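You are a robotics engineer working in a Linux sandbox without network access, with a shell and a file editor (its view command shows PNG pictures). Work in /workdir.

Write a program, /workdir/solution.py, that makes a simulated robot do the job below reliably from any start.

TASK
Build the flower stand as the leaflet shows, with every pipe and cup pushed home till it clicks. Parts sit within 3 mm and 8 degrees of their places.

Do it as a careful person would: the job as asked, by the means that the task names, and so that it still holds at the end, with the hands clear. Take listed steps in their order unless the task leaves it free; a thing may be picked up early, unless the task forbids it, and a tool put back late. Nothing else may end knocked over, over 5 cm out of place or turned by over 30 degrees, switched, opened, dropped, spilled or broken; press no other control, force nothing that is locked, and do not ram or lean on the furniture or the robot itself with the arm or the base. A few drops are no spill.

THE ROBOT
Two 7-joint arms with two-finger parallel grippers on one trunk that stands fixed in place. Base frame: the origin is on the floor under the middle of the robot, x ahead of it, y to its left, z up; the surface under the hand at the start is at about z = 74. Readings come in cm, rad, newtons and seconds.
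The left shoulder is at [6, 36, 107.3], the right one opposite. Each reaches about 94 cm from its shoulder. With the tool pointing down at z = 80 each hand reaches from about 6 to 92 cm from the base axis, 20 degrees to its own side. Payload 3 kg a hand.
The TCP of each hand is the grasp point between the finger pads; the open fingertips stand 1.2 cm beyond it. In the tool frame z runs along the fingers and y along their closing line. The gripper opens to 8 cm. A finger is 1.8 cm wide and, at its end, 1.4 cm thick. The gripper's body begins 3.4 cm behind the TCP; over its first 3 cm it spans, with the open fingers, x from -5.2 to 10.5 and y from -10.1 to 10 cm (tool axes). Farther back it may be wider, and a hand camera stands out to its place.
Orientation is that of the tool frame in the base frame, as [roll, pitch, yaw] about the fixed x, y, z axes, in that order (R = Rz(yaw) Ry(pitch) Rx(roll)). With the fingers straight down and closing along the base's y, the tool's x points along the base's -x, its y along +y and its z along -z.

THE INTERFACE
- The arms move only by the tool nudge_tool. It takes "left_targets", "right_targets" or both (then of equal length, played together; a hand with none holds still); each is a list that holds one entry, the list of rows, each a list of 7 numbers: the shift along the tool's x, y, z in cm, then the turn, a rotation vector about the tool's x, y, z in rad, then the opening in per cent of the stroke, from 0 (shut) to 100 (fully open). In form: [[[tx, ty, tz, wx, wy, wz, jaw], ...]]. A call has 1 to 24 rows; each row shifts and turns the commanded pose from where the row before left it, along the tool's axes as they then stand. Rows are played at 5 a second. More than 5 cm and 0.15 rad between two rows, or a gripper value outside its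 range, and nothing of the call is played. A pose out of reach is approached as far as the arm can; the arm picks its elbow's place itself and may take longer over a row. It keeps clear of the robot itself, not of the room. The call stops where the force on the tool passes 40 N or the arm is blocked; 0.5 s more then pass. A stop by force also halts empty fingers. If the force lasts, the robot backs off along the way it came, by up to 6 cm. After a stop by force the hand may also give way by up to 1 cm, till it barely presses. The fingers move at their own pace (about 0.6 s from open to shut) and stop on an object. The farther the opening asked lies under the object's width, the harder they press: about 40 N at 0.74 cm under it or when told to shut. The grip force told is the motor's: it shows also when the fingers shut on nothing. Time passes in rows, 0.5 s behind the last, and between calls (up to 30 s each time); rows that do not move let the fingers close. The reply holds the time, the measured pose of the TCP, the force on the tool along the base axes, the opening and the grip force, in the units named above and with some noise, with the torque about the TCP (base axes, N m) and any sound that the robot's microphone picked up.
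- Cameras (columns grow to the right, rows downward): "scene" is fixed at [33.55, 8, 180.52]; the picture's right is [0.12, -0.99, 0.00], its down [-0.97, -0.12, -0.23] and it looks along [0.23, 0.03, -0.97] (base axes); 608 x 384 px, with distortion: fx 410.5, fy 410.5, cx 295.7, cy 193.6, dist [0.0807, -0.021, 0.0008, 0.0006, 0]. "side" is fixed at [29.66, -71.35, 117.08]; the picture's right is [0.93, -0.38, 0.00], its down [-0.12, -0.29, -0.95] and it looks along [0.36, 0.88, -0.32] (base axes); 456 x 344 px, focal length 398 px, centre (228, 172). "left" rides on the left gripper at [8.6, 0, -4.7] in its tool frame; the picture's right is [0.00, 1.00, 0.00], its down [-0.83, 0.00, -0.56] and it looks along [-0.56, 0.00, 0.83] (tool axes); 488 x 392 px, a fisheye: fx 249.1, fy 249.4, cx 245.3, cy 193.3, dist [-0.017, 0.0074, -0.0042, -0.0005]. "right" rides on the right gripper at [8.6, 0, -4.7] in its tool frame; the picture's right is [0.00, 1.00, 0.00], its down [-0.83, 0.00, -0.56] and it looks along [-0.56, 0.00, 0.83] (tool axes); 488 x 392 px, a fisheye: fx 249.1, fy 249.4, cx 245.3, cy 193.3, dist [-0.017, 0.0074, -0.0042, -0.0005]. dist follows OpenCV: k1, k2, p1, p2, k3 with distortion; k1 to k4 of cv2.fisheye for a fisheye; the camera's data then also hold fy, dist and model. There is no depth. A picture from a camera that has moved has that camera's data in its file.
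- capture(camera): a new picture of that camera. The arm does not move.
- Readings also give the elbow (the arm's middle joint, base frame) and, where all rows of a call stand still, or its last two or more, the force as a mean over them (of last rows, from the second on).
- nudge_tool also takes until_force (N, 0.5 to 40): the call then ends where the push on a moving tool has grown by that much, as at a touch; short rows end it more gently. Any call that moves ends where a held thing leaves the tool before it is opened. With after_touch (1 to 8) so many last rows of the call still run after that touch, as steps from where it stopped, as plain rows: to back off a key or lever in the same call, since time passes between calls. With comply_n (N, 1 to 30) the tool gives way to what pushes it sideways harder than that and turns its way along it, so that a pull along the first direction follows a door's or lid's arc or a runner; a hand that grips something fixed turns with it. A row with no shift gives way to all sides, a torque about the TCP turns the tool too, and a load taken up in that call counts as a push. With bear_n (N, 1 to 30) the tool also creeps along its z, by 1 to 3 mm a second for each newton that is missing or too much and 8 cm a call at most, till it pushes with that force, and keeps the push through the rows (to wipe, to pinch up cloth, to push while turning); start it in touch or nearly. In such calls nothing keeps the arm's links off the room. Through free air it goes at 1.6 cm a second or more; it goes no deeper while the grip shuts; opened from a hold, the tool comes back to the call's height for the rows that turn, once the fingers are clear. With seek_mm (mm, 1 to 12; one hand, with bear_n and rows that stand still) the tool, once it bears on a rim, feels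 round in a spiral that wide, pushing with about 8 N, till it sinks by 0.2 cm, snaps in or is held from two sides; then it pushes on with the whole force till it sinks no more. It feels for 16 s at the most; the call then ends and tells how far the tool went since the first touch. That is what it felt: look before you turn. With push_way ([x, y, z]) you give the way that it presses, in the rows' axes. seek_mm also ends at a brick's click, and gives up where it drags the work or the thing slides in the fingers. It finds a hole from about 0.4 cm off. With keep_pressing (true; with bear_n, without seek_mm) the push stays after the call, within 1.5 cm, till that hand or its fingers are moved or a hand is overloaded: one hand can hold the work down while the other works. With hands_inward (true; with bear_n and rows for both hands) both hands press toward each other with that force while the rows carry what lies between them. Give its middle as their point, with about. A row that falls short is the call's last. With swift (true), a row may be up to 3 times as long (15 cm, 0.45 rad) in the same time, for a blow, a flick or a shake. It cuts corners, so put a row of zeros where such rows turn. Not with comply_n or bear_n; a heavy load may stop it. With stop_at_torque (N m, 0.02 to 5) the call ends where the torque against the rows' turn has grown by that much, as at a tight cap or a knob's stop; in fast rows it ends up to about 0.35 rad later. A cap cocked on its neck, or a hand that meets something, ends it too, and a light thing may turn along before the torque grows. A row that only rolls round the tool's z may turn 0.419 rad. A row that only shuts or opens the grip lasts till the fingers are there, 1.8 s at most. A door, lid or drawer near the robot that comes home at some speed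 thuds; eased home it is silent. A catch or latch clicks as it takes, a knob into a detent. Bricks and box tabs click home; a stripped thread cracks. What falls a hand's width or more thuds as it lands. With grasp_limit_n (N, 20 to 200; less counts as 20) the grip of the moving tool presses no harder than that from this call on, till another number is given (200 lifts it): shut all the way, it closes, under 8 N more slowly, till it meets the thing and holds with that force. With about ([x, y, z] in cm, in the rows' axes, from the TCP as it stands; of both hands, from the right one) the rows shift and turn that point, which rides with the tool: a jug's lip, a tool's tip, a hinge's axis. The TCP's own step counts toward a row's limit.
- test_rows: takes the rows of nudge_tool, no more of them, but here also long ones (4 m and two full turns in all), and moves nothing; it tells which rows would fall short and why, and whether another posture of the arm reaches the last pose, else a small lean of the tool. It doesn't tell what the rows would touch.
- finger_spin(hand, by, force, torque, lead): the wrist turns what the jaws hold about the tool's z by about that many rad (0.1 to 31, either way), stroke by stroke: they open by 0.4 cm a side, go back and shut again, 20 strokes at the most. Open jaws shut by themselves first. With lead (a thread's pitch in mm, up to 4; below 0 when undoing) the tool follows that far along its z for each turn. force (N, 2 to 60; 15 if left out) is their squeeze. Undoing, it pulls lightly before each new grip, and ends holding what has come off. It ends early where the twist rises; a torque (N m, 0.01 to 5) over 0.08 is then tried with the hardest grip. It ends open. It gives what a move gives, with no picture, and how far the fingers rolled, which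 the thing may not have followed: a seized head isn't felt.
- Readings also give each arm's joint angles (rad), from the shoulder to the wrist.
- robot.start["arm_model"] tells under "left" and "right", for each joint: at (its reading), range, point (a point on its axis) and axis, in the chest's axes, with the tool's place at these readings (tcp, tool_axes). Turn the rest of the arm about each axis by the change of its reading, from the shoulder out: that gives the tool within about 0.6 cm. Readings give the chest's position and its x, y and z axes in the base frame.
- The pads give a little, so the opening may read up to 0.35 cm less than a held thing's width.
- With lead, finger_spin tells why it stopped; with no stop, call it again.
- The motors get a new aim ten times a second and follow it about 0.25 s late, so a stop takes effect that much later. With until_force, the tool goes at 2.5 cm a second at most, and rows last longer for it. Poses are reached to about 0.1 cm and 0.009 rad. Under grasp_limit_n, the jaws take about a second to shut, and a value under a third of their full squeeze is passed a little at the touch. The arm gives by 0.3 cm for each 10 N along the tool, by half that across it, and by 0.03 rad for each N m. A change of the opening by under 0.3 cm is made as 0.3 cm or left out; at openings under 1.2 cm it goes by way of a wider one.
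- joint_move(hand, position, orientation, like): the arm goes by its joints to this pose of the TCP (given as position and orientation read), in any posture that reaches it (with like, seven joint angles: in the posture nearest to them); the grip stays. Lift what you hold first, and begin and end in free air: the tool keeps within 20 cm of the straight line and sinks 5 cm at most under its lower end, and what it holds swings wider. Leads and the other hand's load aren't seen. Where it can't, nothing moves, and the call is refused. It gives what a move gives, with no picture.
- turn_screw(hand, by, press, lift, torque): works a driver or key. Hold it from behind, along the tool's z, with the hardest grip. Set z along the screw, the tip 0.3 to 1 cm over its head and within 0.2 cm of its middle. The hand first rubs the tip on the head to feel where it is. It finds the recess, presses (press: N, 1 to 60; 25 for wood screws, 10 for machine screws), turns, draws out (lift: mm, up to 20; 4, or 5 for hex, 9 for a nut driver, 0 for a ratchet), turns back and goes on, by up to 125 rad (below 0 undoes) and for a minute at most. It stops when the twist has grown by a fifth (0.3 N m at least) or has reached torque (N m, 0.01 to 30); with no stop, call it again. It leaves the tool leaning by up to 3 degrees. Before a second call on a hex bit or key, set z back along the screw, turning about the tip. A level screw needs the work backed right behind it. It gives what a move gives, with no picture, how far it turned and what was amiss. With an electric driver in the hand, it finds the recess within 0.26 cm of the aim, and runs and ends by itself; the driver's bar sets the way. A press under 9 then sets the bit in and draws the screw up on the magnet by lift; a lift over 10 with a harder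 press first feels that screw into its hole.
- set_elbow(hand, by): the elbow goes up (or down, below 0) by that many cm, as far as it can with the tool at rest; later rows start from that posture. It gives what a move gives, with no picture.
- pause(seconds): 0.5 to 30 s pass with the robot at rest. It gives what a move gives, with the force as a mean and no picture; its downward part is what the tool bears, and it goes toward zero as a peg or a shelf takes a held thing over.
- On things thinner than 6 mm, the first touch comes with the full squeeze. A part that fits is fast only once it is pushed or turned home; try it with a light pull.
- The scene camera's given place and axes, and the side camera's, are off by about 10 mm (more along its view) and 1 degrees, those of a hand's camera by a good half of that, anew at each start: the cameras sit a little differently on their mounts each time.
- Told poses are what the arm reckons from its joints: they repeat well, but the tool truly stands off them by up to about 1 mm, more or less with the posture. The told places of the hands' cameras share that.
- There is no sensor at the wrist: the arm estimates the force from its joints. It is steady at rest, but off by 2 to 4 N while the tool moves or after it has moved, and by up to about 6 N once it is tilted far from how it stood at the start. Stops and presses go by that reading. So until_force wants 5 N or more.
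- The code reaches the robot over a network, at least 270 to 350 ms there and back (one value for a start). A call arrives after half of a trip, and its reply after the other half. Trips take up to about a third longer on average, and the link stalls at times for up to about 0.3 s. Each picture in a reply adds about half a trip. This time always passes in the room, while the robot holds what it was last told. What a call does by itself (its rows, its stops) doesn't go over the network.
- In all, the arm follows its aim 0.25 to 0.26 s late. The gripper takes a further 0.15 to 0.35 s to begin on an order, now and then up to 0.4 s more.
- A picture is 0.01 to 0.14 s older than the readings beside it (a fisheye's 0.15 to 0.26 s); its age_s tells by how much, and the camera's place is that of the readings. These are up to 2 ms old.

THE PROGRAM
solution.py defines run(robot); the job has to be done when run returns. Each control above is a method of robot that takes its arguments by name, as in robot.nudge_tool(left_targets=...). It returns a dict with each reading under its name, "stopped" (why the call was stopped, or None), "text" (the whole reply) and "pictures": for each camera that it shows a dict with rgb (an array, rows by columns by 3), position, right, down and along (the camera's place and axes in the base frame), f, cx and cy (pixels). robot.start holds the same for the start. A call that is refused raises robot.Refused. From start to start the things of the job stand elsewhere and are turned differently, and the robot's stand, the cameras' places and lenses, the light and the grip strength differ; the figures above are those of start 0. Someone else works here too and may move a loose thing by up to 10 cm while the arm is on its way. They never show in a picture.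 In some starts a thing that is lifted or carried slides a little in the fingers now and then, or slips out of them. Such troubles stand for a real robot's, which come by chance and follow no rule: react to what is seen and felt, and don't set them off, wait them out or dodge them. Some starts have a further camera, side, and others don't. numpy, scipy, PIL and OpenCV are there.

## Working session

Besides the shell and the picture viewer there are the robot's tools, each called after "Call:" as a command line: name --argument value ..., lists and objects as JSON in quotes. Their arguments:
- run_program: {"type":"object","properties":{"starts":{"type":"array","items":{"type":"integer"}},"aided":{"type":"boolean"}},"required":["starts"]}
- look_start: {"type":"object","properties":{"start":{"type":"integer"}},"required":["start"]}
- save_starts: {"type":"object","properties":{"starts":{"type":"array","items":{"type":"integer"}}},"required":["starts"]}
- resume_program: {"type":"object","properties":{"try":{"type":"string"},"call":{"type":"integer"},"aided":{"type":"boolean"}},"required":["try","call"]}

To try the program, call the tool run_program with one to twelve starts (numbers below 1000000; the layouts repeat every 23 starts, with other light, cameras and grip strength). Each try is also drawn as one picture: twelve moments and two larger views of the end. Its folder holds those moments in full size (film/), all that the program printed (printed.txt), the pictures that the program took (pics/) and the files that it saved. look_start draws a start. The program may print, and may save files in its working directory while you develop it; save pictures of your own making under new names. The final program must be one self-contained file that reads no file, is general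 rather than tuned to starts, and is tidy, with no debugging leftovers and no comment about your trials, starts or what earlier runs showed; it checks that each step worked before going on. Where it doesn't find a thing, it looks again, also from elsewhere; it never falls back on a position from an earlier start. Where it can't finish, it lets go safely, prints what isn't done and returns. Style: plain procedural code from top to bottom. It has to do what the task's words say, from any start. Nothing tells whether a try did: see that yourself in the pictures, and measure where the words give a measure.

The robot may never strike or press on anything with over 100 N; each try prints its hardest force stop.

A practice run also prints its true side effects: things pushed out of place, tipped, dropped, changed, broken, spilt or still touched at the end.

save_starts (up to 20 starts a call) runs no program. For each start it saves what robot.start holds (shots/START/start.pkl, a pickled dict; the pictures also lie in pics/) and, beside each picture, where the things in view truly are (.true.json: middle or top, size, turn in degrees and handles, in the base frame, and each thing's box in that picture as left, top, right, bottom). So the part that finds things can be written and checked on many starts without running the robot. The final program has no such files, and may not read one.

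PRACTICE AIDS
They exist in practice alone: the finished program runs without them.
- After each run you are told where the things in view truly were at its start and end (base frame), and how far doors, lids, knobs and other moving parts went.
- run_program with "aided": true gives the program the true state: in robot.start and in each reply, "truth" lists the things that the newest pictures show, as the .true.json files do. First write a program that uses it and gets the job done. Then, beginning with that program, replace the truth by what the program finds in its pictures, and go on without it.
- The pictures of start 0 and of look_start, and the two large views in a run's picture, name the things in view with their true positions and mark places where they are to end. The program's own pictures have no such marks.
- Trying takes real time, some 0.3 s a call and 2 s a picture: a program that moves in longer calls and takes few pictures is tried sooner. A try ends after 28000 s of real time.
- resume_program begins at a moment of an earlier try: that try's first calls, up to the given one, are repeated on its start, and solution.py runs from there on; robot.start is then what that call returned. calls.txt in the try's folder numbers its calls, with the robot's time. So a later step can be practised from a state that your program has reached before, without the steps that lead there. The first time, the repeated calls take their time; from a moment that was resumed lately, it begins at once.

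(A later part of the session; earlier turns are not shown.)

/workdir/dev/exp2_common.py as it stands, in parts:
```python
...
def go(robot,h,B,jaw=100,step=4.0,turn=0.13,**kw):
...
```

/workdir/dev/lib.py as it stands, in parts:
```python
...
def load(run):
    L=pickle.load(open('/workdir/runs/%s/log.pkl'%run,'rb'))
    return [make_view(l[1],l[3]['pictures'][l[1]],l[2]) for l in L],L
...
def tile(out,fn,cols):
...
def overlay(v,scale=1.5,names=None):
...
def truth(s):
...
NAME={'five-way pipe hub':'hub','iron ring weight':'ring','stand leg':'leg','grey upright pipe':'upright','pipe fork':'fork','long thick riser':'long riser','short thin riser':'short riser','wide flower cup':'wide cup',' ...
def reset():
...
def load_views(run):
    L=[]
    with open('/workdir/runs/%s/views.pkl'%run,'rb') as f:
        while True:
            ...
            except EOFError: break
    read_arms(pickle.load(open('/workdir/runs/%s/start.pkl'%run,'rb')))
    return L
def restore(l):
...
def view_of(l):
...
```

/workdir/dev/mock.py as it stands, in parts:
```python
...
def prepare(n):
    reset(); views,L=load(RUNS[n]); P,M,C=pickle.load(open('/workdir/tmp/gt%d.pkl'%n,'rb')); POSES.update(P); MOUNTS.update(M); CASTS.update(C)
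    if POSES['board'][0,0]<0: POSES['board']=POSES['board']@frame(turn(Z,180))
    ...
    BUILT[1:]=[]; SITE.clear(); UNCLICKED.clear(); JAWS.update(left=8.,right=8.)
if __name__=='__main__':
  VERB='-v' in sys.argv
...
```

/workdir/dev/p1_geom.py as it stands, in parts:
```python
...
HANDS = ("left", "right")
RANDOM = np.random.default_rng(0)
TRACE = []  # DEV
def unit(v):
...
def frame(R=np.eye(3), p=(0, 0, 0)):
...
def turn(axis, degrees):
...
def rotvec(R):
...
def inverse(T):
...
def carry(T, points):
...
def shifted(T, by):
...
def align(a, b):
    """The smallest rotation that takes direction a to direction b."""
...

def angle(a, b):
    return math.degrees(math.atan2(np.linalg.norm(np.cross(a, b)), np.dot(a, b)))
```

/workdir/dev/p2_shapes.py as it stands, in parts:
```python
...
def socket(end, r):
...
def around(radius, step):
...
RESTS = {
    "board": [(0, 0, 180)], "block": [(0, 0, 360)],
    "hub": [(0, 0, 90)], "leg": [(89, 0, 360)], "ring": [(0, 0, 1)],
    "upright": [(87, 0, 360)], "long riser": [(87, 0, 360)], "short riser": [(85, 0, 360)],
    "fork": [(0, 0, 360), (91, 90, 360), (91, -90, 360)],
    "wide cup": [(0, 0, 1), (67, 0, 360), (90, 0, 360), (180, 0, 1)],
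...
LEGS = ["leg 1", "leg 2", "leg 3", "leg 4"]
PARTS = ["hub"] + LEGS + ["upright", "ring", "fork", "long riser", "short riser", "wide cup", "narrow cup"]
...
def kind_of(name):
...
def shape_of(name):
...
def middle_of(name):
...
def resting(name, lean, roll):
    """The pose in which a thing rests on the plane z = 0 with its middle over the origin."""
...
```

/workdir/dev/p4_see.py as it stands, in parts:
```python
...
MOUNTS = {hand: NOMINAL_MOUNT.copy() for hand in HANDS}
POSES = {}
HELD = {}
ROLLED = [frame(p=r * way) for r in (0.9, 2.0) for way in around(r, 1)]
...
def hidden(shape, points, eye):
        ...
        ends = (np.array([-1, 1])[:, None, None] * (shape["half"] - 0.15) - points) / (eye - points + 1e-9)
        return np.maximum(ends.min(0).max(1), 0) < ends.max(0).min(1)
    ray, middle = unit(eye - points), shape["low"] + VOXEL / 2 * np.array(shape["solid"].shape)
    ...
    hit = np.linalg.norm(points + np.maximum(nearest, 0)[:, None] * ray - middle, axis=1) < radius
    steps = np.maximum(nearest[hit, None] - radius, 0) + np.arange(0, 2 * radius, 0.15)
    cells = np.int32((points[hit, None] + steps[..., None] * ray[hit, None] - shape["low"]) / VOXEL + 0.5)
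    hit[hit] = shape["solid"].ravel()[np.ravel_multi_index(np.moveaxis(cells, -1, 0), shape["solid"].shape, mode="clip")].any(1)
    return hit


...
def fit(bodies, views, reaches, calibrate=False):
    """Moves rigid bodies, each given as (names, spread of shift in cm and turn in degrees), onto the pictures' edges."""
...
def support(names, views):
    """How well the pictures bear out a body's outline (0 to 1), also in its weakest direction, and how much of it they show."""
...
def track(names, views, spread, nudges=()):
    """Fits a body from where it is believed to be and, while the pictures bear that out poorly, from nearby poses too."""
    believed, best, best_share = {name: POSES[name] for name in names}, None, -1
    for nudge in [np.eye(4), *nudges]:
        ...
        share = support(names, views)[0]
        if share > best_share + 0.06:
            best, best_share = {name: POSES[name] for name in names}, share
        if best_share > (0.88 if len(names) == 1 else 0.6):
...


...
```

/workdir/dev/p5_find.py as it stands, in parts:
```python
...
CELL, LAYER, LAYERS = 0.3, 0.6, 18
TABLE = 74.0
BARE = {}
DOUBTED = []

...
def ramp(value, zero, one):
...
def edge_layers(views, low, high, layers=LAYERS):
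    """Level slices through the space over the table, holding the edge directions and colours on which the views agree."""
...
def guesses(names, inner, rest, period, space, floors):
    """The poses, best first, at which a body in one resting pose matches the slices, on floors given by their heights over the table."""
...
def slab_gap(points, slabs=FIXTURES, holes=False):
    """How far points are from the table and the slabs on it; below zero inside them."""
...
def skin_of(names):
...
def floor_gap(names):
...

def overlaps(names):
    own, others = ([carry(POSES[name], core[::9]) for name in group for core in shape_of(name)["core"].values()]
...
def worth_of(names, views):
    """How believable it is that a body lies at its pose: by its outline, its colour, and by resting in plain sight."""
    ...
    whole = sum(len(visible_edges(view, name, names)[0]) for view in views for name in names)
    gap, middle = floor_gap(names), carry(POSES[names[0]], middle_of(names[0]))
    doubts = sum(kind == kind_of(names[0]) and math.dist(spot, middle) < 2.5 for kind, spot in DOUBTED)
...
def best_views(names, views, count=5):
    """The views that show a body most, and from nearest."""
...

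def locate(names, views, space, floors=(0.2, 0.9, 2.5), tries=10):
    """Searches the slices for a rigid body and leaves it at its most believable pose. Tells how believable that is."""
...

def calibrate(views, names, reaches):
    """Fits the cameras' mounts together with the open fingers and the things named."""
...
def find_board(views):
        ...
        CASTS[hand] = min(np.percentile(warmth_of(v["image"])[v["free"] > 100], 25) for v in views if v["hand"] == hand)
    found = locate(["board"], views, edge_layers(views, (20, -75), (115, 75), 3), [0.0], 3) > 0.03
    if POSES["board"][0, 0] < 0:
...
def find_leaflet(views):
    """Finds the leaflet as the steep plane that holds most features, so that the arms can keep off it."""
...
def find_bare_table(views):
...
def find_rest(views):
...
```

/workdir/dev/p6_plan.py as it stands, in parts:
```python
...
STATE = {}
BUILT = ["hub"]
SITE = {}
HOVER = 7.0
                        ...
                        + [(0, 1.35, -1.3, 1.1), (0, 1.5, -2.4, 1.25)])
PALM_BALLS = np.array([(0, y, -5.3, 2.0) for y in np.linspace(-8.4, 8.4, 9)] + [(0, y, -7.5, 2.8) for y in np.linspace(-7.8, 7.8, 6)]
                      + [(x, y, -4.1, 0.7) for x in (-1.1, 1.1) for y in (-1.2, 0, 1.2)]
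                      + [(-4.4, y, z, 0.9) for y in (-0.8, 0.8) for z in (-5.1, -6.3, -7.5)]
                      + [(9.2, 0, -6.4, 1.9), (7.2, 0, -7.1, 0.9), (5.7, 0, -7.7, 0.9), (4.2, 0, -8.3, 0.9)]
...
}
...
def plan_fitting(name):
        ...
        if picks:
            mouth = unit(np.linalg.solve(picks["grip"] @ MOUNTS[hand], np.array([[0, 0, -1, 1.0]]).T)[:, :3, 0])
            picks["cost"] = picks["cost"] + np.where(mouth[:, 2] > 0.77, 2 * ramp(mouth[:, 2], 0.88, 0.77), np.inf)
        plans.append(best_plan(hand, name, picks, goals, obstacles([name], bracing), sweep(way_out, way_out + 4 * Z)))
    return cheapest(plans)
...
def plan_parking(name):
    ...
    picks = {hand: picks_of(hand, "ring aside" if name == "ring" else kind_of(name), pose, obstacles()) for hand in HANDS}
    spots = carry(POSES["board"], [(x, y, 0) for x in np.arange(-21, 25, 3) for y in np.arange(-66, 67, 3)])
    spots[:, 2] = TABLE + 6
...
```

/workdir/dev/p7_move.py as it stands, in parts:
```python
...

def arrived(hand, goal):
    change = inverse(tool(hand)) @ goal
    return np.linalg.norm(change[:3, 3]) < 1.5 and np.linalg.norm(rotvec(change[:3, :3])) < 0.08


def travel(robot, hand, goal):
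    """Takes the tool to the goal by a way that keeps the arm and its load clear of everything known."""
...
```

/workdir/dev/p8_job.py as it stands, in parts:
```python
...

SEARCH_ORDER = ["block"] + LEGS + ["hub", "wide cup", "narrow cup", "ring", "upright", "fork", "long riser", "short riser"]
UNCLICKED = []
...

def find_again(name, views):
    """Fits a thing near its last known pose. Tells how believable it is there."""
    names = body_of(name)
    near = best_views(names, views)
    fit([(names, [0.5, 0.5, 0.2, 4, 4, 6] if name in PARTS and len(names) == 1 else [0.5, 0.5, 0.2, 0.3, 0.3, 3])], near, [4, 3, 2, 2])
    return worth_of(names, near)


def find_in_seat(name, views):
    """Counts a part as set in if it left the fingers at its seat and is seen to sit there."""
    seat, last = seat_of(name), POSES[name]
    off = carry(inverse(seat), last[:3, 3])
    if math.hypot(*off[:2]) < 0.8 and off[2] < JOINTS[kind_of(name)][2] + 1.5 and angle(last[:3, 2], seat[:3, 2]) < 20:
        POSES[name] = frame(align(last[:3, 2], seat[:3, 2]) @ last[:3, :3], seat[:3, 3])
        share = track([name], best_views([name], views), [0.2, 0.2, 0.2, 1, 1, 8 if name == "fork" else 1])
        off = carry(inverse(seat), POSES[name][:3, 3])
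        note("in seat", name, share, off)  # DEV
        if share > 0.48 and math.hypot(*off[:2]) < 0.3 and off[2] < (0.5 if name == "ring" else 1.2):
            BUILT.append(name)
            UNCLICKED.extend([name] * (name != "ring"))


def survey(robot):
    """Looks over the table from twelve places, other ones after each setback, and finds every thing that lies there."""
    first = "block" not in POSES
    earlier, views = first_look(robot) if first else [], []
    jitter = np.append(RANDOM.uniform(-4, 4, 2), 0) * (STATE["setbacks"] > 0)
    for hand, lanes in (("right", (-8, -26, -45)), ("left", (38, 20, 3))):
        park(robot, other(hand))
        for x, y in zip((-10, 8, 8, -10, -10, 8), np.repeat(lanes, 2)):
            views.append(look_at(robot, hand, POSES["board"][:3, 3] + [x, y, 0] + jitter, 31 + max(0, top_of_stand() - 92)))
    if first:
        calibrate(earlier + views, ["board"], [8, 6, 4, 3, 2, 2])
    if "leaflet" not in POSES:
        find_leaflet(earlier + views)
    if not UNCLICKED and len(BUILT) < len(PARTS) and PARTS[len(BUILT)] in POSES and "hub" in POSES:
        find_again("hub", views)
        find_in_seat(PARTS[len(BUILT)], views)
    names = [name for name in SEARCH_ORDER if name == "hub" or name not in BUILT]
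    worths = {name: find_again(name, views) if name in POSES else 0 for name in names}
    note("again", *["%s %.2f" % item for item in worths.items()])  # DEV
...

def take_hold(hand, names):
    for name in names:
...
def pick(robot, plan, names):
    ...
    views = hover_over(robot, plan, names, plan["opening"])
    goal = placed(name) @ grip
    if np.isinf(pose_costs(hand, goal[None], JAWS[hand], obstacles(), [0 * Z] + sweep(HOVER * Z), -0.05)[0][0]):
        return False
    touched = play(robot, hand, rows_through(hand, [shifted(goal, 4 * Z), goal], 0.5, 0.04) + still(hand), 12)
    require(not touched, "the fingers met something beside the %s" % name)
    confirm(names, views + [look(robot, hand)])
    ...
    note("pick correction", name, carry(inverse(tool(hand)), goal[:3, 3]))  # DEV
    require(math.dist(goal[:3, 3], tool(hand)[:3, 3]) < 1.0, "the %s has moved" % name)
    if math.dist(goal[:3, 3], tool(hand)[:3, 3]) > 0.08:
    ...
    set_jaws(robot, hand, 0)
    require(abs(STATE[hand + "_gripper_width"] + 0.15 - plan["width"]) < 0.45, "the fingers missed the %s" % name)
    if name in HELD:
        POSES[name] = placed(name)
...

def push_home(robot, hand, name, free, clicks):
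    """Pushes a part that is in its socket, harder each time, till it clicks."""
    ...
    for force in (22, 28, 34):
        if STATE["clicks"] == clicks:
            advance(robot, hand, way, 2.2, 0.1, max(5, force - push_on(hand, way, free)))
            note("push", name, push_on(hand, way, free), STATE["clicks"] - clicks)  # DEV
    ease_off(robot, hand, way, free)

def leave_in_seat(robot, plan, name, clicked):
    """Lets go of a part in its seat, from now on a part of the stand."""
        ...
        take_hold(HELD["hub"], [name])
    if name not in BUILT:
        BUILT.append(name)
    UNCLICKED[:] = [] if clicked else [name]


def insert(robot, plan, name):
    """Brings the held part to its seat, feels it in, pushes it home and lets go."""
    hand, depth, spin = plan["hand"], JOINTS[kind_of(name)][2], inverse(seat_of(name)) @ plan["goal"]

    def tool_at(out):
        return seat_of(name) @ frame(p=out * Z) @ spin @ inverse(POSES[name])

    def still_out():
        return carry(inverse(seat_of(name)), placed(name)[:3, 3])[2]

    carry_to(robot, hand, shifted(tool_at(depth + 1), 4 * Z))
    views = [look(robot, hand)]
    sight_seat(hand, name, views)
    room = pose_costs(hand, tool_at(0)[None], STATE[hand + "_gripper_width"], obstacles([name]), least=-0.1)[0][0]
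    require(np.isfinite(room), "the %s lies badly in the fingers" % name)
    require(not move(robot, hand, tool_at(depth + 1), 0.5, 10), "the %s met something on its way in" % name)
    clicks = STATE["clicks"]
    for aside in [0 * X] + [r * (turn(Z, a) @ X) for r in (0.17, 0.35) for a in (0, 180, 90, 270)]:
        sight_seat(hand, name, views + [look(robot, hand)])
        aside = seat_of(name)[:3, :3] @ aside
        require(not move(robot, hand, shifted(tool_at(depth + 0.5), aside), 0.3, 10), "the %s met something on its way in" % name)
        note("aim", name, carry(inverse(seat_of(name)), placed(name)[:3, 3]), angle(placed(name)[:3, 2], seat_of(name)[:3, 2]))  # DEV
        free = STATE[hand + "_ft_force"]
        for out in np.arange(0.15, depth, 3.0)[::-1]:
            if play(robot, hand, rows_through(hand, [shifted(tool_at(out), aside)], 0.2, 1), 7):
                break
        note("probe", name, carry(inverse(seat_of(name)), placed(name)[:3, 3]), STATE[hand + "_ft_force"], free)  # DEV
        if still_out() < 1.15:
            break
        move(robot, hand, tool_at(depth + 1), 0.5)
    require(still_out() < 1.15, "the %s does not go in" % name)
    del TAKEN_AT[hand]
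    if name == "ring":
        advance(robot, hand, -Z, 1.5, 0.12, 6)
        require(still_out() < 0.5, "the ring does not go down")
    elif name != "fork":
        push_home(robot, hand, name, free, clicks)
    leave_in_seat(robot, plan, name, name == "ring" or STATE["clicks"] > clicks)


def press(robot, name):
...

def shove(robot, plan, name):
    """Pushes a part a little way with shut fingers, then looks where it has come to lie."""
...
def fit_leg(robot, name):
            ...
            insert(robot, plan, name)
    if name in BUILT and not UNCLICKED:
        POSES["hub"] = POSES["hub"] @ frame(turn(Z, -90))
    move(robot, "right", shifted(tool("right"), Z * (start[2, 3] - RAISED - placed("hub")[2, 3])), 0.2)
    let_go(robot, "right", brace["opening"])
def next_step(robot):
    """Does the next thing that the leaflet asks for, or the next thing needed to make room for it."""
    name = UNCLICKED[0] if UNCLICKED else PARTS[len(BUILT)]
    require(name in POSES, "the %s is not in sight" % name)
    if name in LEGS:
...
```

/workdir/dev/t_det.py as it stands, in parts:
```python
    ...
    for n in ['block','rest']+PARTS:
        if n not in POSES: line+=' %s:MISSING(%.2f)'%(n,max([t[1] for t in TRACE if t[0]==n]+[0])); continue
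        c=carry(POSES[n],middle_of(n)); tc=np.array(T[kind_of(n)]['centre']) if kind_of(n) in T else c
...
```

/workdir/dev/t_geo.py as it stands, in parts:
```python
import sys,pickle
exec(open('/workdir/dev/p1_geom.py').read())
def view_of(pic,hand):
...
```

```bash
cd /workdir; cat > tmp/a6.py <<'E'
exec(open('/workdir/dev/lib.py').read())
L=load_views('013_start127'); l=L[70]; restore(l)
T=tool('right'); T[:3,3]=[79.85,-34.4,78.39]
for n in POSES:
    P=carry(inverse(T),carry(POSES[n],shape_of(n)['skin'])); B=hand_balls(np.eye(4)[None],7.23)[0]
    d=np.linalg.norm(P[:,None]-B[None,:,:3],axis=2)-B[:,3]; i,j=np.unravel_index(d.argmin(),d.shape)
    if d.min()<8: print(n,d.min().round(2),P[i],B[j])
B=hand_balls(T[None],7.23)[0]; g=slab_gap(B[:,:3])-B[:,3]; print(g.min(),hand_balls(np.eye(4)[None],7.23)[0][g.argmin()], T[:3,:3])
q=np.array([-0.43,0.98,0.47,1.55,0.72,0.5,1.27]); A=arm_balls('right',q[None])[0]; print(A, slab_gap(A[:,:3])-8)
print([ (t['name'],t['centre'],t['size']) for t in l['truth'] if t['name'] not in NAME])
print([ (t['name'],t['centre'],t['size']) for t in truth(127) if t['name'] not in NAME])
for i in range(71,84):
    print(i,[t['centre'] for t in L[i]['truth'] if 'ring' in t['name'] or 'fork' in t['name']],end='')
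E
python3 tmp/a6.py; grep -A8 "^ 660" runs/013_start127/notes.txt | cut -c1-150
```

```text
board 3.04 [-3.21 -6.6   2.02] [-0.68 -4.83  1.02  0.2 ]
block 4.43 [ -3.45 -11.02  -0.55] [ 0.  -8.4 -5.3  2. ]
fork 5.23 [  2.43 -14.93  -3.38] [ 0.  -8.4 -5.3  2. ]
ring 1.52 [-1.39  2.74  2.15] [-0.68  3.82  1.02  0.2 ]
2.9751439724738757 [-0.68  4.83  1.02  0.2 ] [[ 0.36  0.87  0.34]
 [ 0.63 -0.49  0.59]
 [ 0.68 -0.   -0.73]]
[[ 20.6  -40.63 113.06   8.  ]
 [ 35.18 -45.25 118.81   8.  ]
 [ 41.43 -44.31 114.16   8.  ]
 [ 47.69 -43.37 109.51   8.  ]
 [ 53.95 -42.43 104.85   8.  ]
 [ 60.21 -41.49 100.2    8.  ]
 [ 66.47 -40.55  95.55   8.  ]] [31.06 36.81 31.81 27.06 22.35 17.67 13.01]
 660 v70 Setback: the fingers met something beside the ring.
 707 v82 again block 0.83 hub 0.68 wide cup 0.71 narrow cup 0.80 ring 0.87 fork 0.69 long riser 0.67 short riser 0.57
 707 v82 pick ring right 1.75 [ 79.81 -33.68  75.94] 40.05 [58.14  6.4  79.94] 43.11
 720 v83 confirm ring 0.86 [-0.02  0.11  0.01]
 725 v84 confirm ring 0.85 [-0.02 -0.02  0.01]
 725 v84 pick correction ring [-0.05  0.01  0.07]
 736 v85 hold ring 0.83 [ 0.    0.04 -0.1 ] [ 0.25 -0.9   0.25]
 736 v85 seat ring 0.71 [ 0.6 78. ] [58.42  6.05 78.12] [-0.01  0.11  0.14]
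 740 v86 hold ring 0.85 [-0.01  0.01 -0.03] [ 0.23 -1.31  0.23]Traceback (most recent call last):
  File "/workdir/tmp/a6.py", line 10, in <module>
    print([ (t['name'],t['centre'],t['size']) for t in l['truth'] if t['name'] not in NAME])
                                   ~^^^^^^^^
KeyError: 'size'
```

```bash
cd /workdir; cat > tmp/a6.py <<'E'
exec(open('/workdir/dev/lib.py').read())
L=load_views('013_start127'); l=L[70]; restore(l)
print([t for t in l['truth'] if t['name'] not in NAME])
print([t for t in truth(127) if t['name'] not in NAME])
for i in range(71,84):
    print(i,[t['centre'] for t in L[i]['truth'] if 'ring' in t['name'] or 'fork' in t['name']],end='')
out=[]
for i in (70,71,75,76,83,84):
    restore(L[i]); out.append(overlay(view_of(L[i]),1.2,['ring']))
tile(out,'tmp/a.png',3)
E
python3 tmp/a6.py; awk '$1>640 && $1<670' runs/013_start127/moves.txt
```

```text
[{'name': 'red plug', 'centre': [77.6, -53.1, 74.7], 'size': [1.4, 1.4, 4.8], 'yaw': -90.0, 'tilt': 90, 'foot_top_z': [74.0, 75.4]}, {'name': 'red lead', 'centre': [66.7, -49.5, 74.3], 'corners': [[61.8, -45.0, 74.2], [62.2, -54.1, 74.2], [75.4, -53.1, 74.7], [75.4, -45.9, 74.7]], 'top_z': 74.7}, {'name': 'white plug', 'centre': [77.6, -60.9, 74.7], 'size': [1.4, 1.4, 4.8], 'yaw': -90.0, 'tilt': 90, 'foot_top_z': [74.0, 75.4]}]
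[]
71 [[80.1, -34.0, 75.0], [66.0, -20.9, 78.9]]72 [[80.1, -34.0, 75.0], [66.0, -20.9, 78.9]]73 [[80.1, -34.0, 75.0], [66.0, -20.9, 78.9]]74 [[80.1, -34.0, 75.0], [66.0, -20.9, 78.9]]75 [[80.1, -34.0, 75.0], [66.0, -20.9, 78.9]]76 [[80.1, -34.0, 75.0], [66.0, -20.9, 78.9]]77 [[80.1, -34.0, 75.0], [66.0, -20.9, 78.9]]78 [[80.1, -34.0, 75.0], [66.0, -20.9, 78.9]]79 [[80.1, -34.0, 75.0], [66.0, -20.9, 78.9]]80 [[80.1, -34.0, 75.0], [66.0, -20.9, 78.9]]81 [[80.1, -34.0, 75.0], [66.0, -20.9, 78.9]]82 [[80.1, -34.0, 75.0], [66.0, -20.9, 78.9]]83 [[80.1, -34.0, 75.0], [66.0, -20.9, 78.9]]640.5 r rows 23 uf 21.504454477771503 STOP p [58.02, 5.39, 87.07] F [-0.1, -0.5, 4.3] w 2.62 q [-0.3   0.91  0.89  2.13 -0.39 -0.14 -0.74]
642.2 r rows 2 uf None  p [58.01, 5.34, 87.02] F [-0.2, 0.9, 1.2] w 4.13 q [-0.3   0.91  0.88  2.13 -0.39 -0.14 -0.74]
644.2 r rows 6 uf None  p [58.0, 5.32, 94.01] F [1.3, 1.3, 2.2] w 4.13 q [-0.42  0.79  1.03  2.17 -0.36 -0.04 -0.68]
653.4 r rows 24 uf None  p [78.11, -28.82, 89.14] F [0.0, 0.6, 1.7] w 7.23 q [-0.41  0.73  0.5   1.7   0.59  0.57  1.08]
655.6 r rows 7 uf None  p [80.11, -34.26, 82.7] F [1.4, -1.2, 1.0] w 7.23 q [-0.43  0.9   0.46  1.58  0.7   0.56  1.33]
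659.6 r rows 15 uf 12 STOP p [79.85, -34.4, 78.39] F [0.6, 2.0, 3.2] w 7.23 q [-0.43  0.98  0.47  1.55  0.72  0.5   1.27]
660.9 r rows 2 uf None  p [79.84, -34.41, 78.38] F [0.2, 2.3, 4.0] w 7.23 q [-0.43  0.98  0.47  1.55  0.72  0.5   1.27]
663.0 r rows 6 uf None  p [79.88, -34.5, 85.32] F [1.4, -0.8, -0.2] w 7.23 q [-0.44  0.84  0.46  1.61  0.72  0.58  1.34]
668.6 r rows 22 uf None  p [42.86, -1.06, 96.04] F [1.3, 0.2, -0.9] w 8.0 q [ 0.01  0.2   0.76  2.14 -0.09  1.09  0.3 ]
```

View /workdir/tmp/a.png

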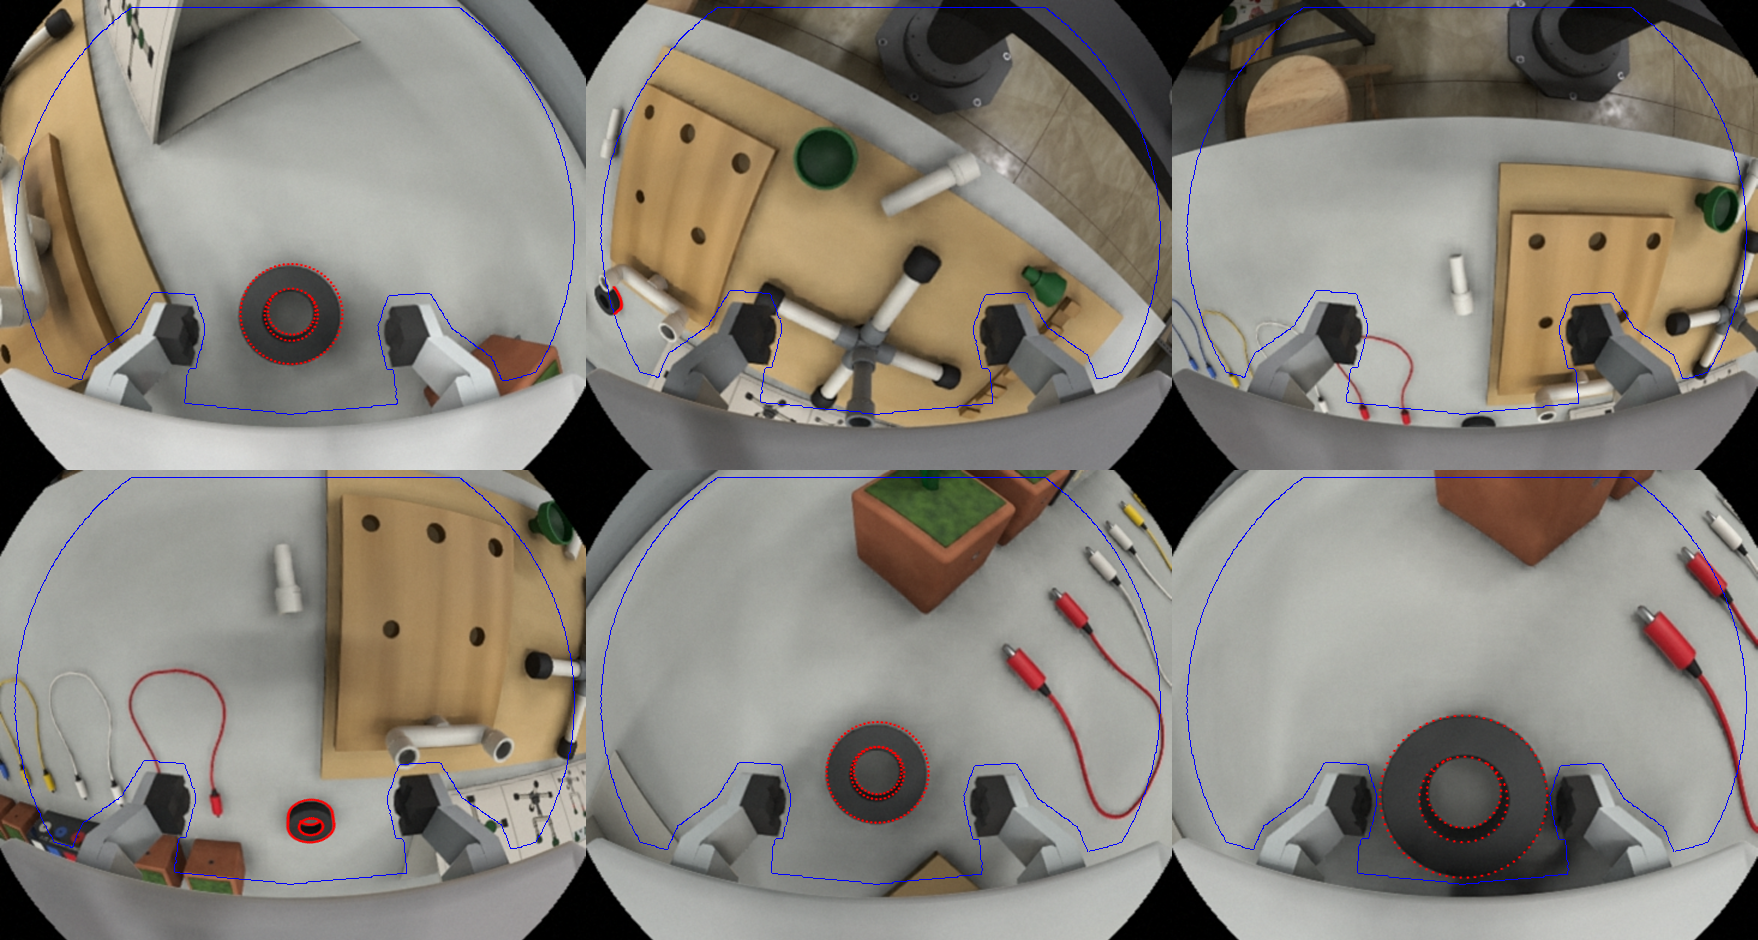

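```bash
cd /workdir/dev; cp -r /workdir/dev /workdir/tmp/dev_v013; python3 - <<'E'
import re
def sub(fn,a,b,n=1):
    s=open(fn).read(); assert s.count(a)>=1,(fn,a); assert n==0 or s.count(a)==n,(fn,a,s.count(a)); open(fn,'w').write(s.replace(a,b))
# geometry
sub('p1_geom.py','''def angle(a, b):
    return math.degrees(math.atan2(np.linalg.norm(np.cross(a, b)), np.dot(a, b)))
''','''def angle(a, b):
    return math.degrees(math.atan2(np.linalg.norm(np.cross(a, b)), np.dot(a, b)))


def near(a, b, distance, degrees):
    return math.dist(a[:3, 3], b[:3, 3]) < distance and np.linalg.norm(rotvec(a[:3, :3].T @ b[:3, :3])) < math.radians(degrees)


def turned_about(point, R):
    return frame(R, point - R @ point)
''')
# sight lines end at the eye
sub('p4_see.py','return np.maximum(ends.min(0).max(1), 0) < ends.max(0).min(1)','return np.maximum(ends.min(0).max(1), 0) < np.minimum(ends.max(0).min(1), 1)')
sub('p4_see.py','''    steps = np.maximum(nearest[hit, None] - radius, 0) + np.arange(0, 2 * radius, 0.15)
''','''    steps = np.maximum(nearest[hit, None] - radius, 0) + np.arange(0, 2 * radius, 0.15)
    steps = np.minimum(steps, np.linalg.norm(eye - points[hit], axis=1, keepdims=True))
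''')
sub('p4_see.py','''        if share > best_share + 0.06:
''','''        if best is None or share > max(best_share + 0.06, 0.5):
''')
sub('p4_see.py','''best, best_share = {name: POSES[name] for name in names}, None, -1''','''best, best_share = {name: POSES[name] for name in names}, None, 0''')
s=open('p5_find.py').read()
a=s.index('def locate('); b=s.index('def calibrate(')
s=s[:a]+'''def look_alikes(name):
    """Moves that take a part to the poses easily mistaken for its own: turned end for end, or leaning over an edge."""
    turns = [turn(POSES[name][:3, 2] if name == "fork" else Z, 180)] + [turn(way, 16) for way in around(1, 1)]
    return [turned_about(carry(POSES[name], middle_of(name)), R) for R in turns]


def locate(names, views, space, floors, hunches=(), tries=10):
    """Searches the slices and the hunches for a rigid body and leaves it at its most believable pose. Tells how believable that is."""
    name, found = names[0], [(0, np.eye(4))]
    inner = np.array([inverse(POSES[name]) @ POSES[part] for part in names] if len(names) > 1 else [np.eye(4)])
    single = name in PARTS and len(names) == 1
    rests = [(resting(name, lean, roll), period if len(names) == 1 else 360) for lean, roll, period in RESTS[kind_of(name)]]
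    if len(names) > len(LEGS):
        rests = [(frame(turn(Z, -45) @ POSES[name][:3, :3], rests[0][0][:3, 3]), 90)]

    def weigh(pose):
        POSES.update(zip(names, pose @ inner))
        close = best_views(names, views)
        fit([(names, [1, 1, 0.4, 8, 8, 15] if single else [1, 1, 0.2, 0.2, 0.2, 5])], close, [5, 4, 3, 3, 2, 2, 2, 2] if single else [8, 6, 5, 4, 3, 2])
        found.append((worth_of(names, close), POSES[name]))
        found.sort(key=lambda entry: -entry[0])
        TRACE.append((name, worth_of(names, close), POSES[name])) if TRACE else 0  # DEV

    for rest, period in rests:
        tried = []
        for _, pose in guesses(names, inner, rest, period, space, floors)[:150]:
            POSES.update(zip(names, pose @ inner))
            marks = skin_of(names)[::40]
            if not any(np.abs(marks - other).max() < 0.9 for other in tried) and abs(bearing_gap(names)) < 1.1 and not overlaps(names):
                tried.append(marks)
                weigh(pose)
            if len(tried) > tries / len(rests):
                break
    for pose in hunches:
        if found[0][0] < SURE:
            weigh(pose)
    for rank, (_, pose) in enumerate(found[:4] if single else []):
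        POSES[name] = pose
        for n, change in enumerate(look_alikes(name)):
            if found[0][0] < SURE or rank == n == 0:
                weigh(change @ pose)
    POSES.update(zip(names, found[0][1] @ inner))
    return found[0][0]


'''+s[b:]
s=s.replace('''def overlaps(names):''','''def bearing_gap(names):
    """How far a body is from resting on the table, a slab or another part."""
    gap, others = floor_gap(names), [name for name in PARTS if name in POSES and name not in names and name not in HELD]
    if gap > 0.3 and others and names[0] in PARTS:
        return min(gap, cKDTree(skin_of(others)).query(skin_of(names)[::3])[0].min())
    return gap


def overlaps(names):''')
s=s.replace("gap, middle = floor_gap(names), carry","gap, middle = bearing_gap(names), carry")
s=s.replace("TABLE = 74.0\n","TABLE = 74.0\nSURE = 0.6\n")
s=s.replace('3), [0.0], 3) > 0.03','3), [0.0], tries=3) > 0.03')
open('p5_find.py','w').write(s)

# planning
sub('p6_plan.py','''PALM_BALLS = np.array([(0, y, -5.3, 2.0) for y in np.linspace(-8.4, 8.4, 9)] + [(0, y, -7.5, 2.8) for y in np.linspace(-7.8, 7.8, 6)]
''','''PALM_BALLS = np.array([(0, y, -5.3, 2.0) for y in np.linspace(-8.4, 8.4, 9)] + [(0, y, -7.5, 2.8) for y in np.linspace(-7.8, 7.8, 6)]
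                      + [(x, y, -4.6, 1.1) for x in (-0.8, 0.8) for y in (-9.2, -5.2, -3.2, 3.2, 5.2, 9.2)]
''')
sub('p6_plan.py','''            mouth = unit(np.linalg.solve(picks["grip"] @ MOUNTS[hand], np.array([[0, 0, -1, 1.0]]).T)[:, :3, 0])
            picks["cost"] = picks["cost"] + np.where(mouth[:, 2] > 0.77, 2 * ramp(mouth[:, 2], 0.88, 0.77), np.inf)
''','''            cameras = picks["grip"] @ MOUNTS[hand]
            sight = unit(-Z - cameras[:, :3, 3])
            central, grazing = (sight * cameras[:, :3, 2]).sum(1), -sight[:, 2] * (name != "ring")
            picks["cost"] = picks["cost"] + np.where(central > 0.77, 2 * ramp(central, 0.88, 0.77) + 2 * ramp(grazing, 0.9, 0.98), np.inf)
''')
sub('p6_plan.py','for x in np.arange(-21, 25, 3) for y','for x in np.arange(-21, 16, 3) for y')

# moving
sub('p7_move.py','''def arrived(hand, goal):
    change = inverse(tool(hand)) @ goal
    return np.linalg.norm(change[:3, 3]) < 1.5 and np.linalg.norm(rotvec(change[:3, :3])) < 0.08


''','')
sub('p7_move.py','arrived(hand, goal)','near(tool(hand), goal, 1.5, 5)',2)

# the job
f='p8_job.py'
sub(f,'SEARCH_ORDER = ["block"] + LEGS + ["hub", "wide cup"','SEARCH_ORDER = ["block", "hub"] + LEGS + ["wide cup"')
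s=open(f).read()
a=s.index('def find_again('); b=s.index('def take_hold(')
s=s[:a]+'''def find_again(name, views):
    """Fits a thing near its last known pose. Tells how believable it is there."""
    names = body_of(name)
    close = best_views(names, views)
    fit([(names, [0.5, 0.5, 0.2, 4, 4, 6] if name in PARTS and len(names) == 1 else [0.5, 0.5, 0.2, 0.3, 0.3, 3])], close, [4, 3, 2, 2])
    return worth_of(names, close)


def poses_at_seat(name, last):
    """Where a part that was last at this pose may have stayed on the stand: in its seat, or caught askew at the mouth."""
    seat, depth = seat_of(name), JOINTS[kind_of(name)][2]
    seat = frame(align(last[:3, 2], seat[:3, 2]) @ last[:3, :3], seat[:3, 3])
    leans = [np.eye(4)] + [frame(turn(way, 18), (depth - 0.7) * Z) for way in around(1, 1)]
    return [seat @ lean @ frame(turn(Z, spin)) for spin in ((0, -20, 20, -40, 40) if name == "fork" else [0]) for lean in leans]


def is_seated(name):
    seat, pose = seat_of(name), placed(name)
    off = carry(inverse(seat), pose[:3, 3])
    return math.hypot(*off[:2]) < 0.45 and -0.6 < off[2] < (0.6 if name == "ring" else 1.6) and angle(pose[:3, 2], seat[:3, 2]) < 7


def count_in(name):
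    """Takes a seated part as a part of the stand. It stays due till it has clicked."""
    BUILT.extend([name] * (name not in BUILT))
    UNCLICKED[:] = [] if STATE["clicks"] or name == "ring" else [name]
    STATE["clicks"] = 0


def find_things(views):
    """Checks every thing at its last known pose, and searches for those that are not plainly there."""
    if UNCLICKED:
        BUILT.remove(UNCLICKED.pop())
    due, names = unfinished()[0], [name for name in SEARCH_ORDER if name == "hub" or name not in BUILT]
    worths = {name: find_again(name, views) if name in POSES else 0 for name in names}
    note("again", *["%s %.2f" % item for item in worths.items()])  # DEV
    unsure = {name: {part: POSES.pop(part) for part in body_of(name) if part in POSES} for name in names if worths[name] < 0.5}
    space = edge_layers(views, POSES["board"][:2, 3] - [27, 70], POSES["board"][:2, 3] + [33, 60]) if unsure else None
    for name, before in unsure.items():
        POSES.update(before)
        hunches = poses_at_seat(name, before.get(name, np.eye(4))) if name == due and SITE and "hub" in POSES else []
        worth = locate(body_of(name), views, space, [0.9] if name == "block" else (0.2, 0.9, 2.5), hunches)
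        note("found", name, worth, carry(POSES[name], middle_of(name)), angle(POSES[name][:3, 2], Z))  # DEV
        lasting = before and (name == "block" or len(before) > 1)
        if worth < max(worths[name] + 0.1, 0.4 if lasting else 0.3):
            POSES.update(before)
            if worths[name] < 0.3 and not lasting:
                print("I do not see the %s." % name)
                del POSES[name]
    if due in POSES and "hub" in POSES and is_seated(due):
        count_in(due)


def survey(robot):
    """Looks over the table from twelve places, other ones after each setback, and finds every thing that lies there."""
    first = "block" not in POSES
    earlier, views = first_look(robot) if first else [], []
    jitter = np.append(RANDOM.uniform(-4, 4, 2), 0) * (STATE["setbacks"] > 0)
    for hand, lanes in (("right", (-8, -26, -45)), ("left", (38, 20, 3))):
        park(robot, other(hand))
        for x, y in zip((-10, 8, 8, -10, -10, 8), np.repeat(lanes, 2)):
            views.append(look_at(robot, hand, POSES["board"][:3, 3] + [x, y, 0] + jitter, 31 + max(0, top_of_stand() - 92)))
    if first:
        calibrate(earlier + views, ["board"], [8, 6, 4, 3, 2, 2])
    if "leaflet" not in POSES:
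        find_leaflet(earlier + views)
    find_things(views)
    if first:
        calibrate(views, [name for name in POSES if name != "leaflet"], [3, 2, 2, 2])
    if "rest" not in POSES and any(leg in POSES for leg in LEGS):
        find_rest(views)
    find_bare_table(views)
    require("block" in POSES and "hub" in POSES, "the hub or the block is not in sight")
    if not SITE:
        choose_site()


def confirm(names, views):
    """Fits a resting thing, and the loose things round it, to close pictures, which must bear them out."""
    name = names[0]
    middle = carry(placed(name), middle_of(name))
    if name in loose_parts() or names == ["hub"]:
        share = track(names, views, [0.5, 0.5, 0.2, 4, 4, 6], look_alikes(name) + ROLLED)
        if floor_gap(names) < 0.6:
            POSES[name] = shifted(POSES[name], -Z * max(floor_gap(names), -0.5))
            fit([(names, [0.3, 0.3, 0.05, 2, 2, 3])], views, [4, 3, 2, 2])
    else:
        share = track(names, views, [0.5, 0.5, 0.15, 0.6, 0.6, 3], ROLLED if name == "hub" else ())
    note("confirm", name, share, carry(placed(name), middle_of(name)) - middle)  # DEV
    if share < 0.4:
        DOUBTED.append((kind_of(name), middle))
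    require(share >= 0.4, "the %s is not where it was" % name)
    tree = cKDTree(carry(placed(name), shape_of(name)["skin"]))
    for part in loose_parts() if len(views) == 1 else []:
        if part != name and tree.query(skin_of([part])[::10])[0].min() < 12 and support([part], views)[1] > 60:
            share = track([part], views, [0.2, 0.2, 0.1, 1, 1, 2], ROLLED[:8])
            note("neighbour", part, share)  # DEV
            require(share > 0.35, "the %s is not where it was" % part)


'''+s[b:]
open(f,'w').write(s)
sub(f,'''    goal = placed(name) @ grip
    if np.isinf(pose_costs(hand, goal[None], JAWS[hand], obstacles(), [0 * Z] + sweep(HOVER * Z), -0.05)[0][0]):
        return False
''','''    goal = placed(name) @ grip
    room = pose_costs(hand, goal[None], JAWS[hand], obstacles(), [0 * Z] + sweep(HOVER * Z), -0.05)[0][0]
    if np.isinf(room) or not near(shifted(goal, HOVER * Z), tool(hand), 2.5, 12):
        return False
''')
sub(f,'''require(math.dist(goal[:3, 3], tool(hand)[:3, 3]) < 1.0, "the %s has moved" % name)''','''require(near(goal, tool(hand), 1.0, 12), "the %s has moved" % name)''')
sub(f,'''    require(abs(STATE[hand + "_gripper_width"] + 0.15 - plan["width"]) < 0.45, "the fingers missed the %s" % name)
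''','''    width = STATE[hand + "_gripper_width"] + 0.08
    if name == "fork" and name not in BUILT and 2.1 < width < 2.9 and (width > 2.5) != (plan["width"] > 2.5):
        other_arm = frame(turn(Z, 180))
        POSES[name], plan["goal"], plan["width"] = POSES[name] @ other_arm, plan["goal"] @ other_arm, width
        note("other arm", width)  # DEV
    require(abs(width - plan["width"]) < 0.45, "the fingers missed the %s" % name)
''')
sub(f,'def push_home(robot, hand, name, free, clicks):','def push_home(robot, hand, name, free):')
sub(f,'''        if STATE["clicks"] == clicks:
''','''        if not STATE["clicks"]:
''')
sub(f,'STATE["clicks"] - clicks)  # DEV','STATE["clicks"])  # DEV')
sub(f,'def leave_in_seat(robot, plan, name, clicked):','def leave_in_seat(robot, plan, name):')
sub(f,'''    if name not in BUILT:
        BUILT.append(name)
    UNCLICKED[:] = [] if clicked else [name]
''','''    count_in(name)
''')
s=open(f).read()
a=s.index('def insert('); b=s.index('def shove(')
s=s[:a]+'''def insert(robot, plan, name):
    """Brings the held part to its seat, feels it in, pushes it home and lets go."""
    hand, depth, spin = plan["hand"], JOINTS[kind_of(name)][2], inverse(seat_of(name)) @ plan["goal"]

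    def tool_at(out, aside=0 * X):
        return seat_of(name) @ frame(p=out * Z + aside) @ spin @ inverse(POSES[name])

    def still_out():
        return carry(inverse(seat_of(name)), placed(name)[:3, 3])[2]

    def aim(out, aside, step):
        room = pose_costs(hand, tool_at(0)[None], STATE[hand + "_gripper_width"], obstacles([name]), least=-0.1)[0][0]
        require(np.isfinite(room), "the %s lies badly in the fingers" % name)
        require(not move(robot, hand, tool_at(out, aside), step, 10), "the %s met something on its way in" % name)

    carry_to(robot, hand, shifted(tool_at(depth + 1), 4 * Z))
    views = [look(robot, hand)]
    sight_seat(hand, name, views)
    aim(depth + 1, 0 * X, 0.5)
    STATE["clicks"], enough = 0, 0.55 if name in ("fork", "ring") else 1.15
    for aside in [0 * X] + [r * (turn(Z, a) @ X) for r in (0.17, 0.35) for a in (0, 180, 90, 270)]:
        sight_seat(hand, name, views + [look(robot, hand)])
        aim(depth + 0.5, aside, 0.3)
        note("aim", name, carry(inverse(seat_of(name)), placed(name)[:3, 3]), angle(placed(name)[:3, 2], seat_of(name)[:3, 2]))  # DEV
        free = STATE[hand + "_ft_force"]
        for out, step in [(depth - 0.6, 0.11)] + [(out, 0.2) for out in np.arange(0.15, depth - 1, 3.0)[::-1]]:
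            if play(robot, hand, rows_through(hand, [tool_at(out, aside)], step, 1), 7):
                break
        if name == "fork":
            check_hold(hand, name, look(robot, hand))
        note("probe", name, carry(inverse(seat_of(name)), placed(name)[:3, 3]), STATE[hand + "_ft_force"], free)  # DEV
        if still_out() < enough:
            break
        move(robot, hand, shifted(tool(hand), (depth + 1.2 - still_out()) * seat_of(name)[:3, 2]), 0.5)
    require(still_out() < enough, "the %s does not go in" % name)
    del TAKEN_AT[hand]
    if name == "ring":
        advance(robot, hand, -Z, 1.5, 0.12, 6)
    elif name != "fork":
        push_home(robot, hand, name, free)
    leave_in_seat(robot, plan, name)


def press(robot, name):
    """Takes a part that stands loose in its socket anew, the fork by its middle and lined up with the legs, and pushes it home."""
    hold, bracing, pose = "fork collar" if name == "fork" else kind_of(name), "right" if name in LEGS else None, placed(name)
    plan = cheapest(best_plan(hand, name, picks_of(hand, hold, pose, obstacles(arm=bracing)), [pose], obstacles([name], bracing), [])
                    for hand in HANDS if hand != bracing)
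    require(plan, "the %s cannot be taken in its socket" % name)
    hand = plan["hand"]
    if pick(robot, plan, [name]):
        pose, free = placed(name), STATE[hand + "_ft_force"]
        bar = pose[:3, 0] @ placed("hub")[:3, :3]
        askew = (math.degrees(math.atan2(bar[1], bar[0])) + 45) % 90 - 45
        note("askew", askew)  # DEV
        if name == "fork" and abs(askew) > 0.8:
            move(robot, hand, pose @ frame(turn(Z, -askew)) @ inverse(POSES[name]), 0.3)
        push_home(robot, hand, name, free)
        leave_in_seat(robot, plan, name)
        require(not UNCLICKED, "the %s did not click" % name)


'''+s[b:]
open(f,'w').write(s)
sub(f,'''    name = UNCLICKED[0] if UNCLICKED else PARTS[len(BUILT)]
''','''    name = unfinished()[0]
''')
E
grep -n "near\b" p*.py | head -30
```

```text
p1_geom.py:60:def near(a, b, distance, degrees):
p3_arm.py:57:    """Joint angles for many tool poses, and which of the poses they reach. With a seed the posture stays near it."""
p6_plan.py:95:    """How awkward each tool pose is, also when shifted by the offsets; infinite out of reach or too near anything."""
p7_move.py:69:            require(near(tool(hand), goal, 1.5, 5), "the %s arm fell short" % hand)
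p7_move.py:82:    if not load_of(hand) and not near(tool(hand), goal, 1.5, 5):
p8_job.py:34:    """Fits a thing near its last known pose. Tells how believable it is there."""
p8_job.py:156:    if np.isinf(room) or not near(shifted(goal, HOVER * Z), tool(hand), 2.5, 12):
p8_job.py:163:    require(near(goal, tool(hand), 1.0, 12), "the %s has moved" % name)
```

```bash
cd /workdir/dev; python3 - <<'E'
def sub(fn,a,b,n=1):
    s=open(fn).read(); assert s.count(a)>=1,(fn,a); assert n==0 or s.count(a)==n,(fn,a,s.count(a)); open(fn,'w').write(s.replace(a,b))
f='p8_job.py'
sub(f,'0.55 if name in ("fork", "ring") else 1.15','0.55 if name == "fork" else 1.15')
sub(f,'''    if name in BUILT and not UNCLICKED:
        POSES["hub"] = POSES["hub"] @ frame(turn(Z, -90))
''','')
sub(f,'''    """Takes a seated part as a part of the stand. It stays due till it has clicked."""
''','''    """Takes a seated part as a part of the stand. It stays due till it has clicked. The hub's x axis marks its next free socket."""
''')
sub(f,'''    STATE["clicks"] = 0


def find_things''','''    STATE["clicks"] = 0
    if name in LEGS and not UNCLICKED:
        POSES["hub"] = POSES["hub"] @ frame(turn(Z, -90))


def find_things''')
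E
cat > bench.py <<'E'
# replays the first survey of recorded runs and compares with the true layout
exec(open('/workdir/dev/lib.py').read())
import os
NOTES=[]
def note(*a): NOTES.append(a)
class R: pass
def park(*a): pass
def choose_site(): pass
def replay(run):
    global look_at
    reset(); BUILT[1:]=[]; SITE.clear(); UNCLICKED.clear(); DOUBTED.clear(); NOTES.clear()
    L=load_views(run); r=R(); r.start=pickle.load(open('/workdir/runs/%s/start.pkl'%run,'rb')); STATE.update(r.start,clicks=0,setbacks=0)
    it=iter(L); used=[]
    def look_at(*a): used.append(view_of(next(it))); return used[-1]
    survey(r); return used
def compare(s):
    P=pickle.load(open('/workdir/tmp/gt%d.pkl'%(s%23),'rb'))[0]; out=[]
    W={a[1]:a[2] for a in NOTES if a[0]=='found'}
    for n in PARTS+['block']:
        if n not in POSES: out.append('%s:MISSING(%.2f)'%(n,W.get(n,0))); continue
        m=carry(POSES[n],middle_of(n)); g=min([k for k in P if kind_of(k)==kind_of(n)],key=lambda k:math.dist(carry(P[k],middle_of(k)),m))
        d=math.dist(carry(P[g],middle_of(g)),m); a=angle(P[g][:3,2],POSES[n][:3,2])
        if n=='fork': a=max(a,angle(P[g][:3,0],POSES[n][:3,0]))
        if n=='ring': a=min(a,180-a)
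        if d>.35 or a>5 or W.get(n,1)<.5: out.append('%s:%.1fcm/%.0fdeg(%.2f)'%(n,d,a,W.get(n,0)))
    return ' '.join(out)
if __name__=='__main__':
    for run in sorted(os.listdir('/workdir/runs')):
        if os.path.exists('/workdir/runs/%s/views.pkl'%run) and any(re_ in run for re_ in sys.argv[1:]):
            t=time.time()
            try: replay(run)
            except RuntimeError as e: print(e)
            s=int(run.split('start')[1]); print(run,s%23,'%.0fs'%(time.time()-t),compare(s),flush=True)
E
(python3 bench.py 012_ > ../tmp/b1.txt 2>&1 &) ; python3 bench.py 011_ 013_; sleep 20; cat ../tmp/b1.txt
```

```text
011_start0 0 25s 
011_start2 2 25s 
011_start7 7 26s 
013_start119 4 28s long riser:0.4cm/1deg(0.67)
013_start127 12 25s fork:0.3cm/179deg(0.69)
013_start135 20 26s 
013_start136 21 28s hub:0.8cm/15deg(0.36)
012_start116 1 29s 
012_start118 3 31s upright:37.3cm/94deg(0.46) long riser:0.4cm/0deg(0.59)
012_start120 5 26s 
012_start124 9 28s long riser:59.6cm/101deg(0.53)
012_start126 11 25s fork:0.2cm/178deg(0.62)
012_start131 16 29s 
012_start133 18 26s upright:0.5cm/11deg(0.35)
```

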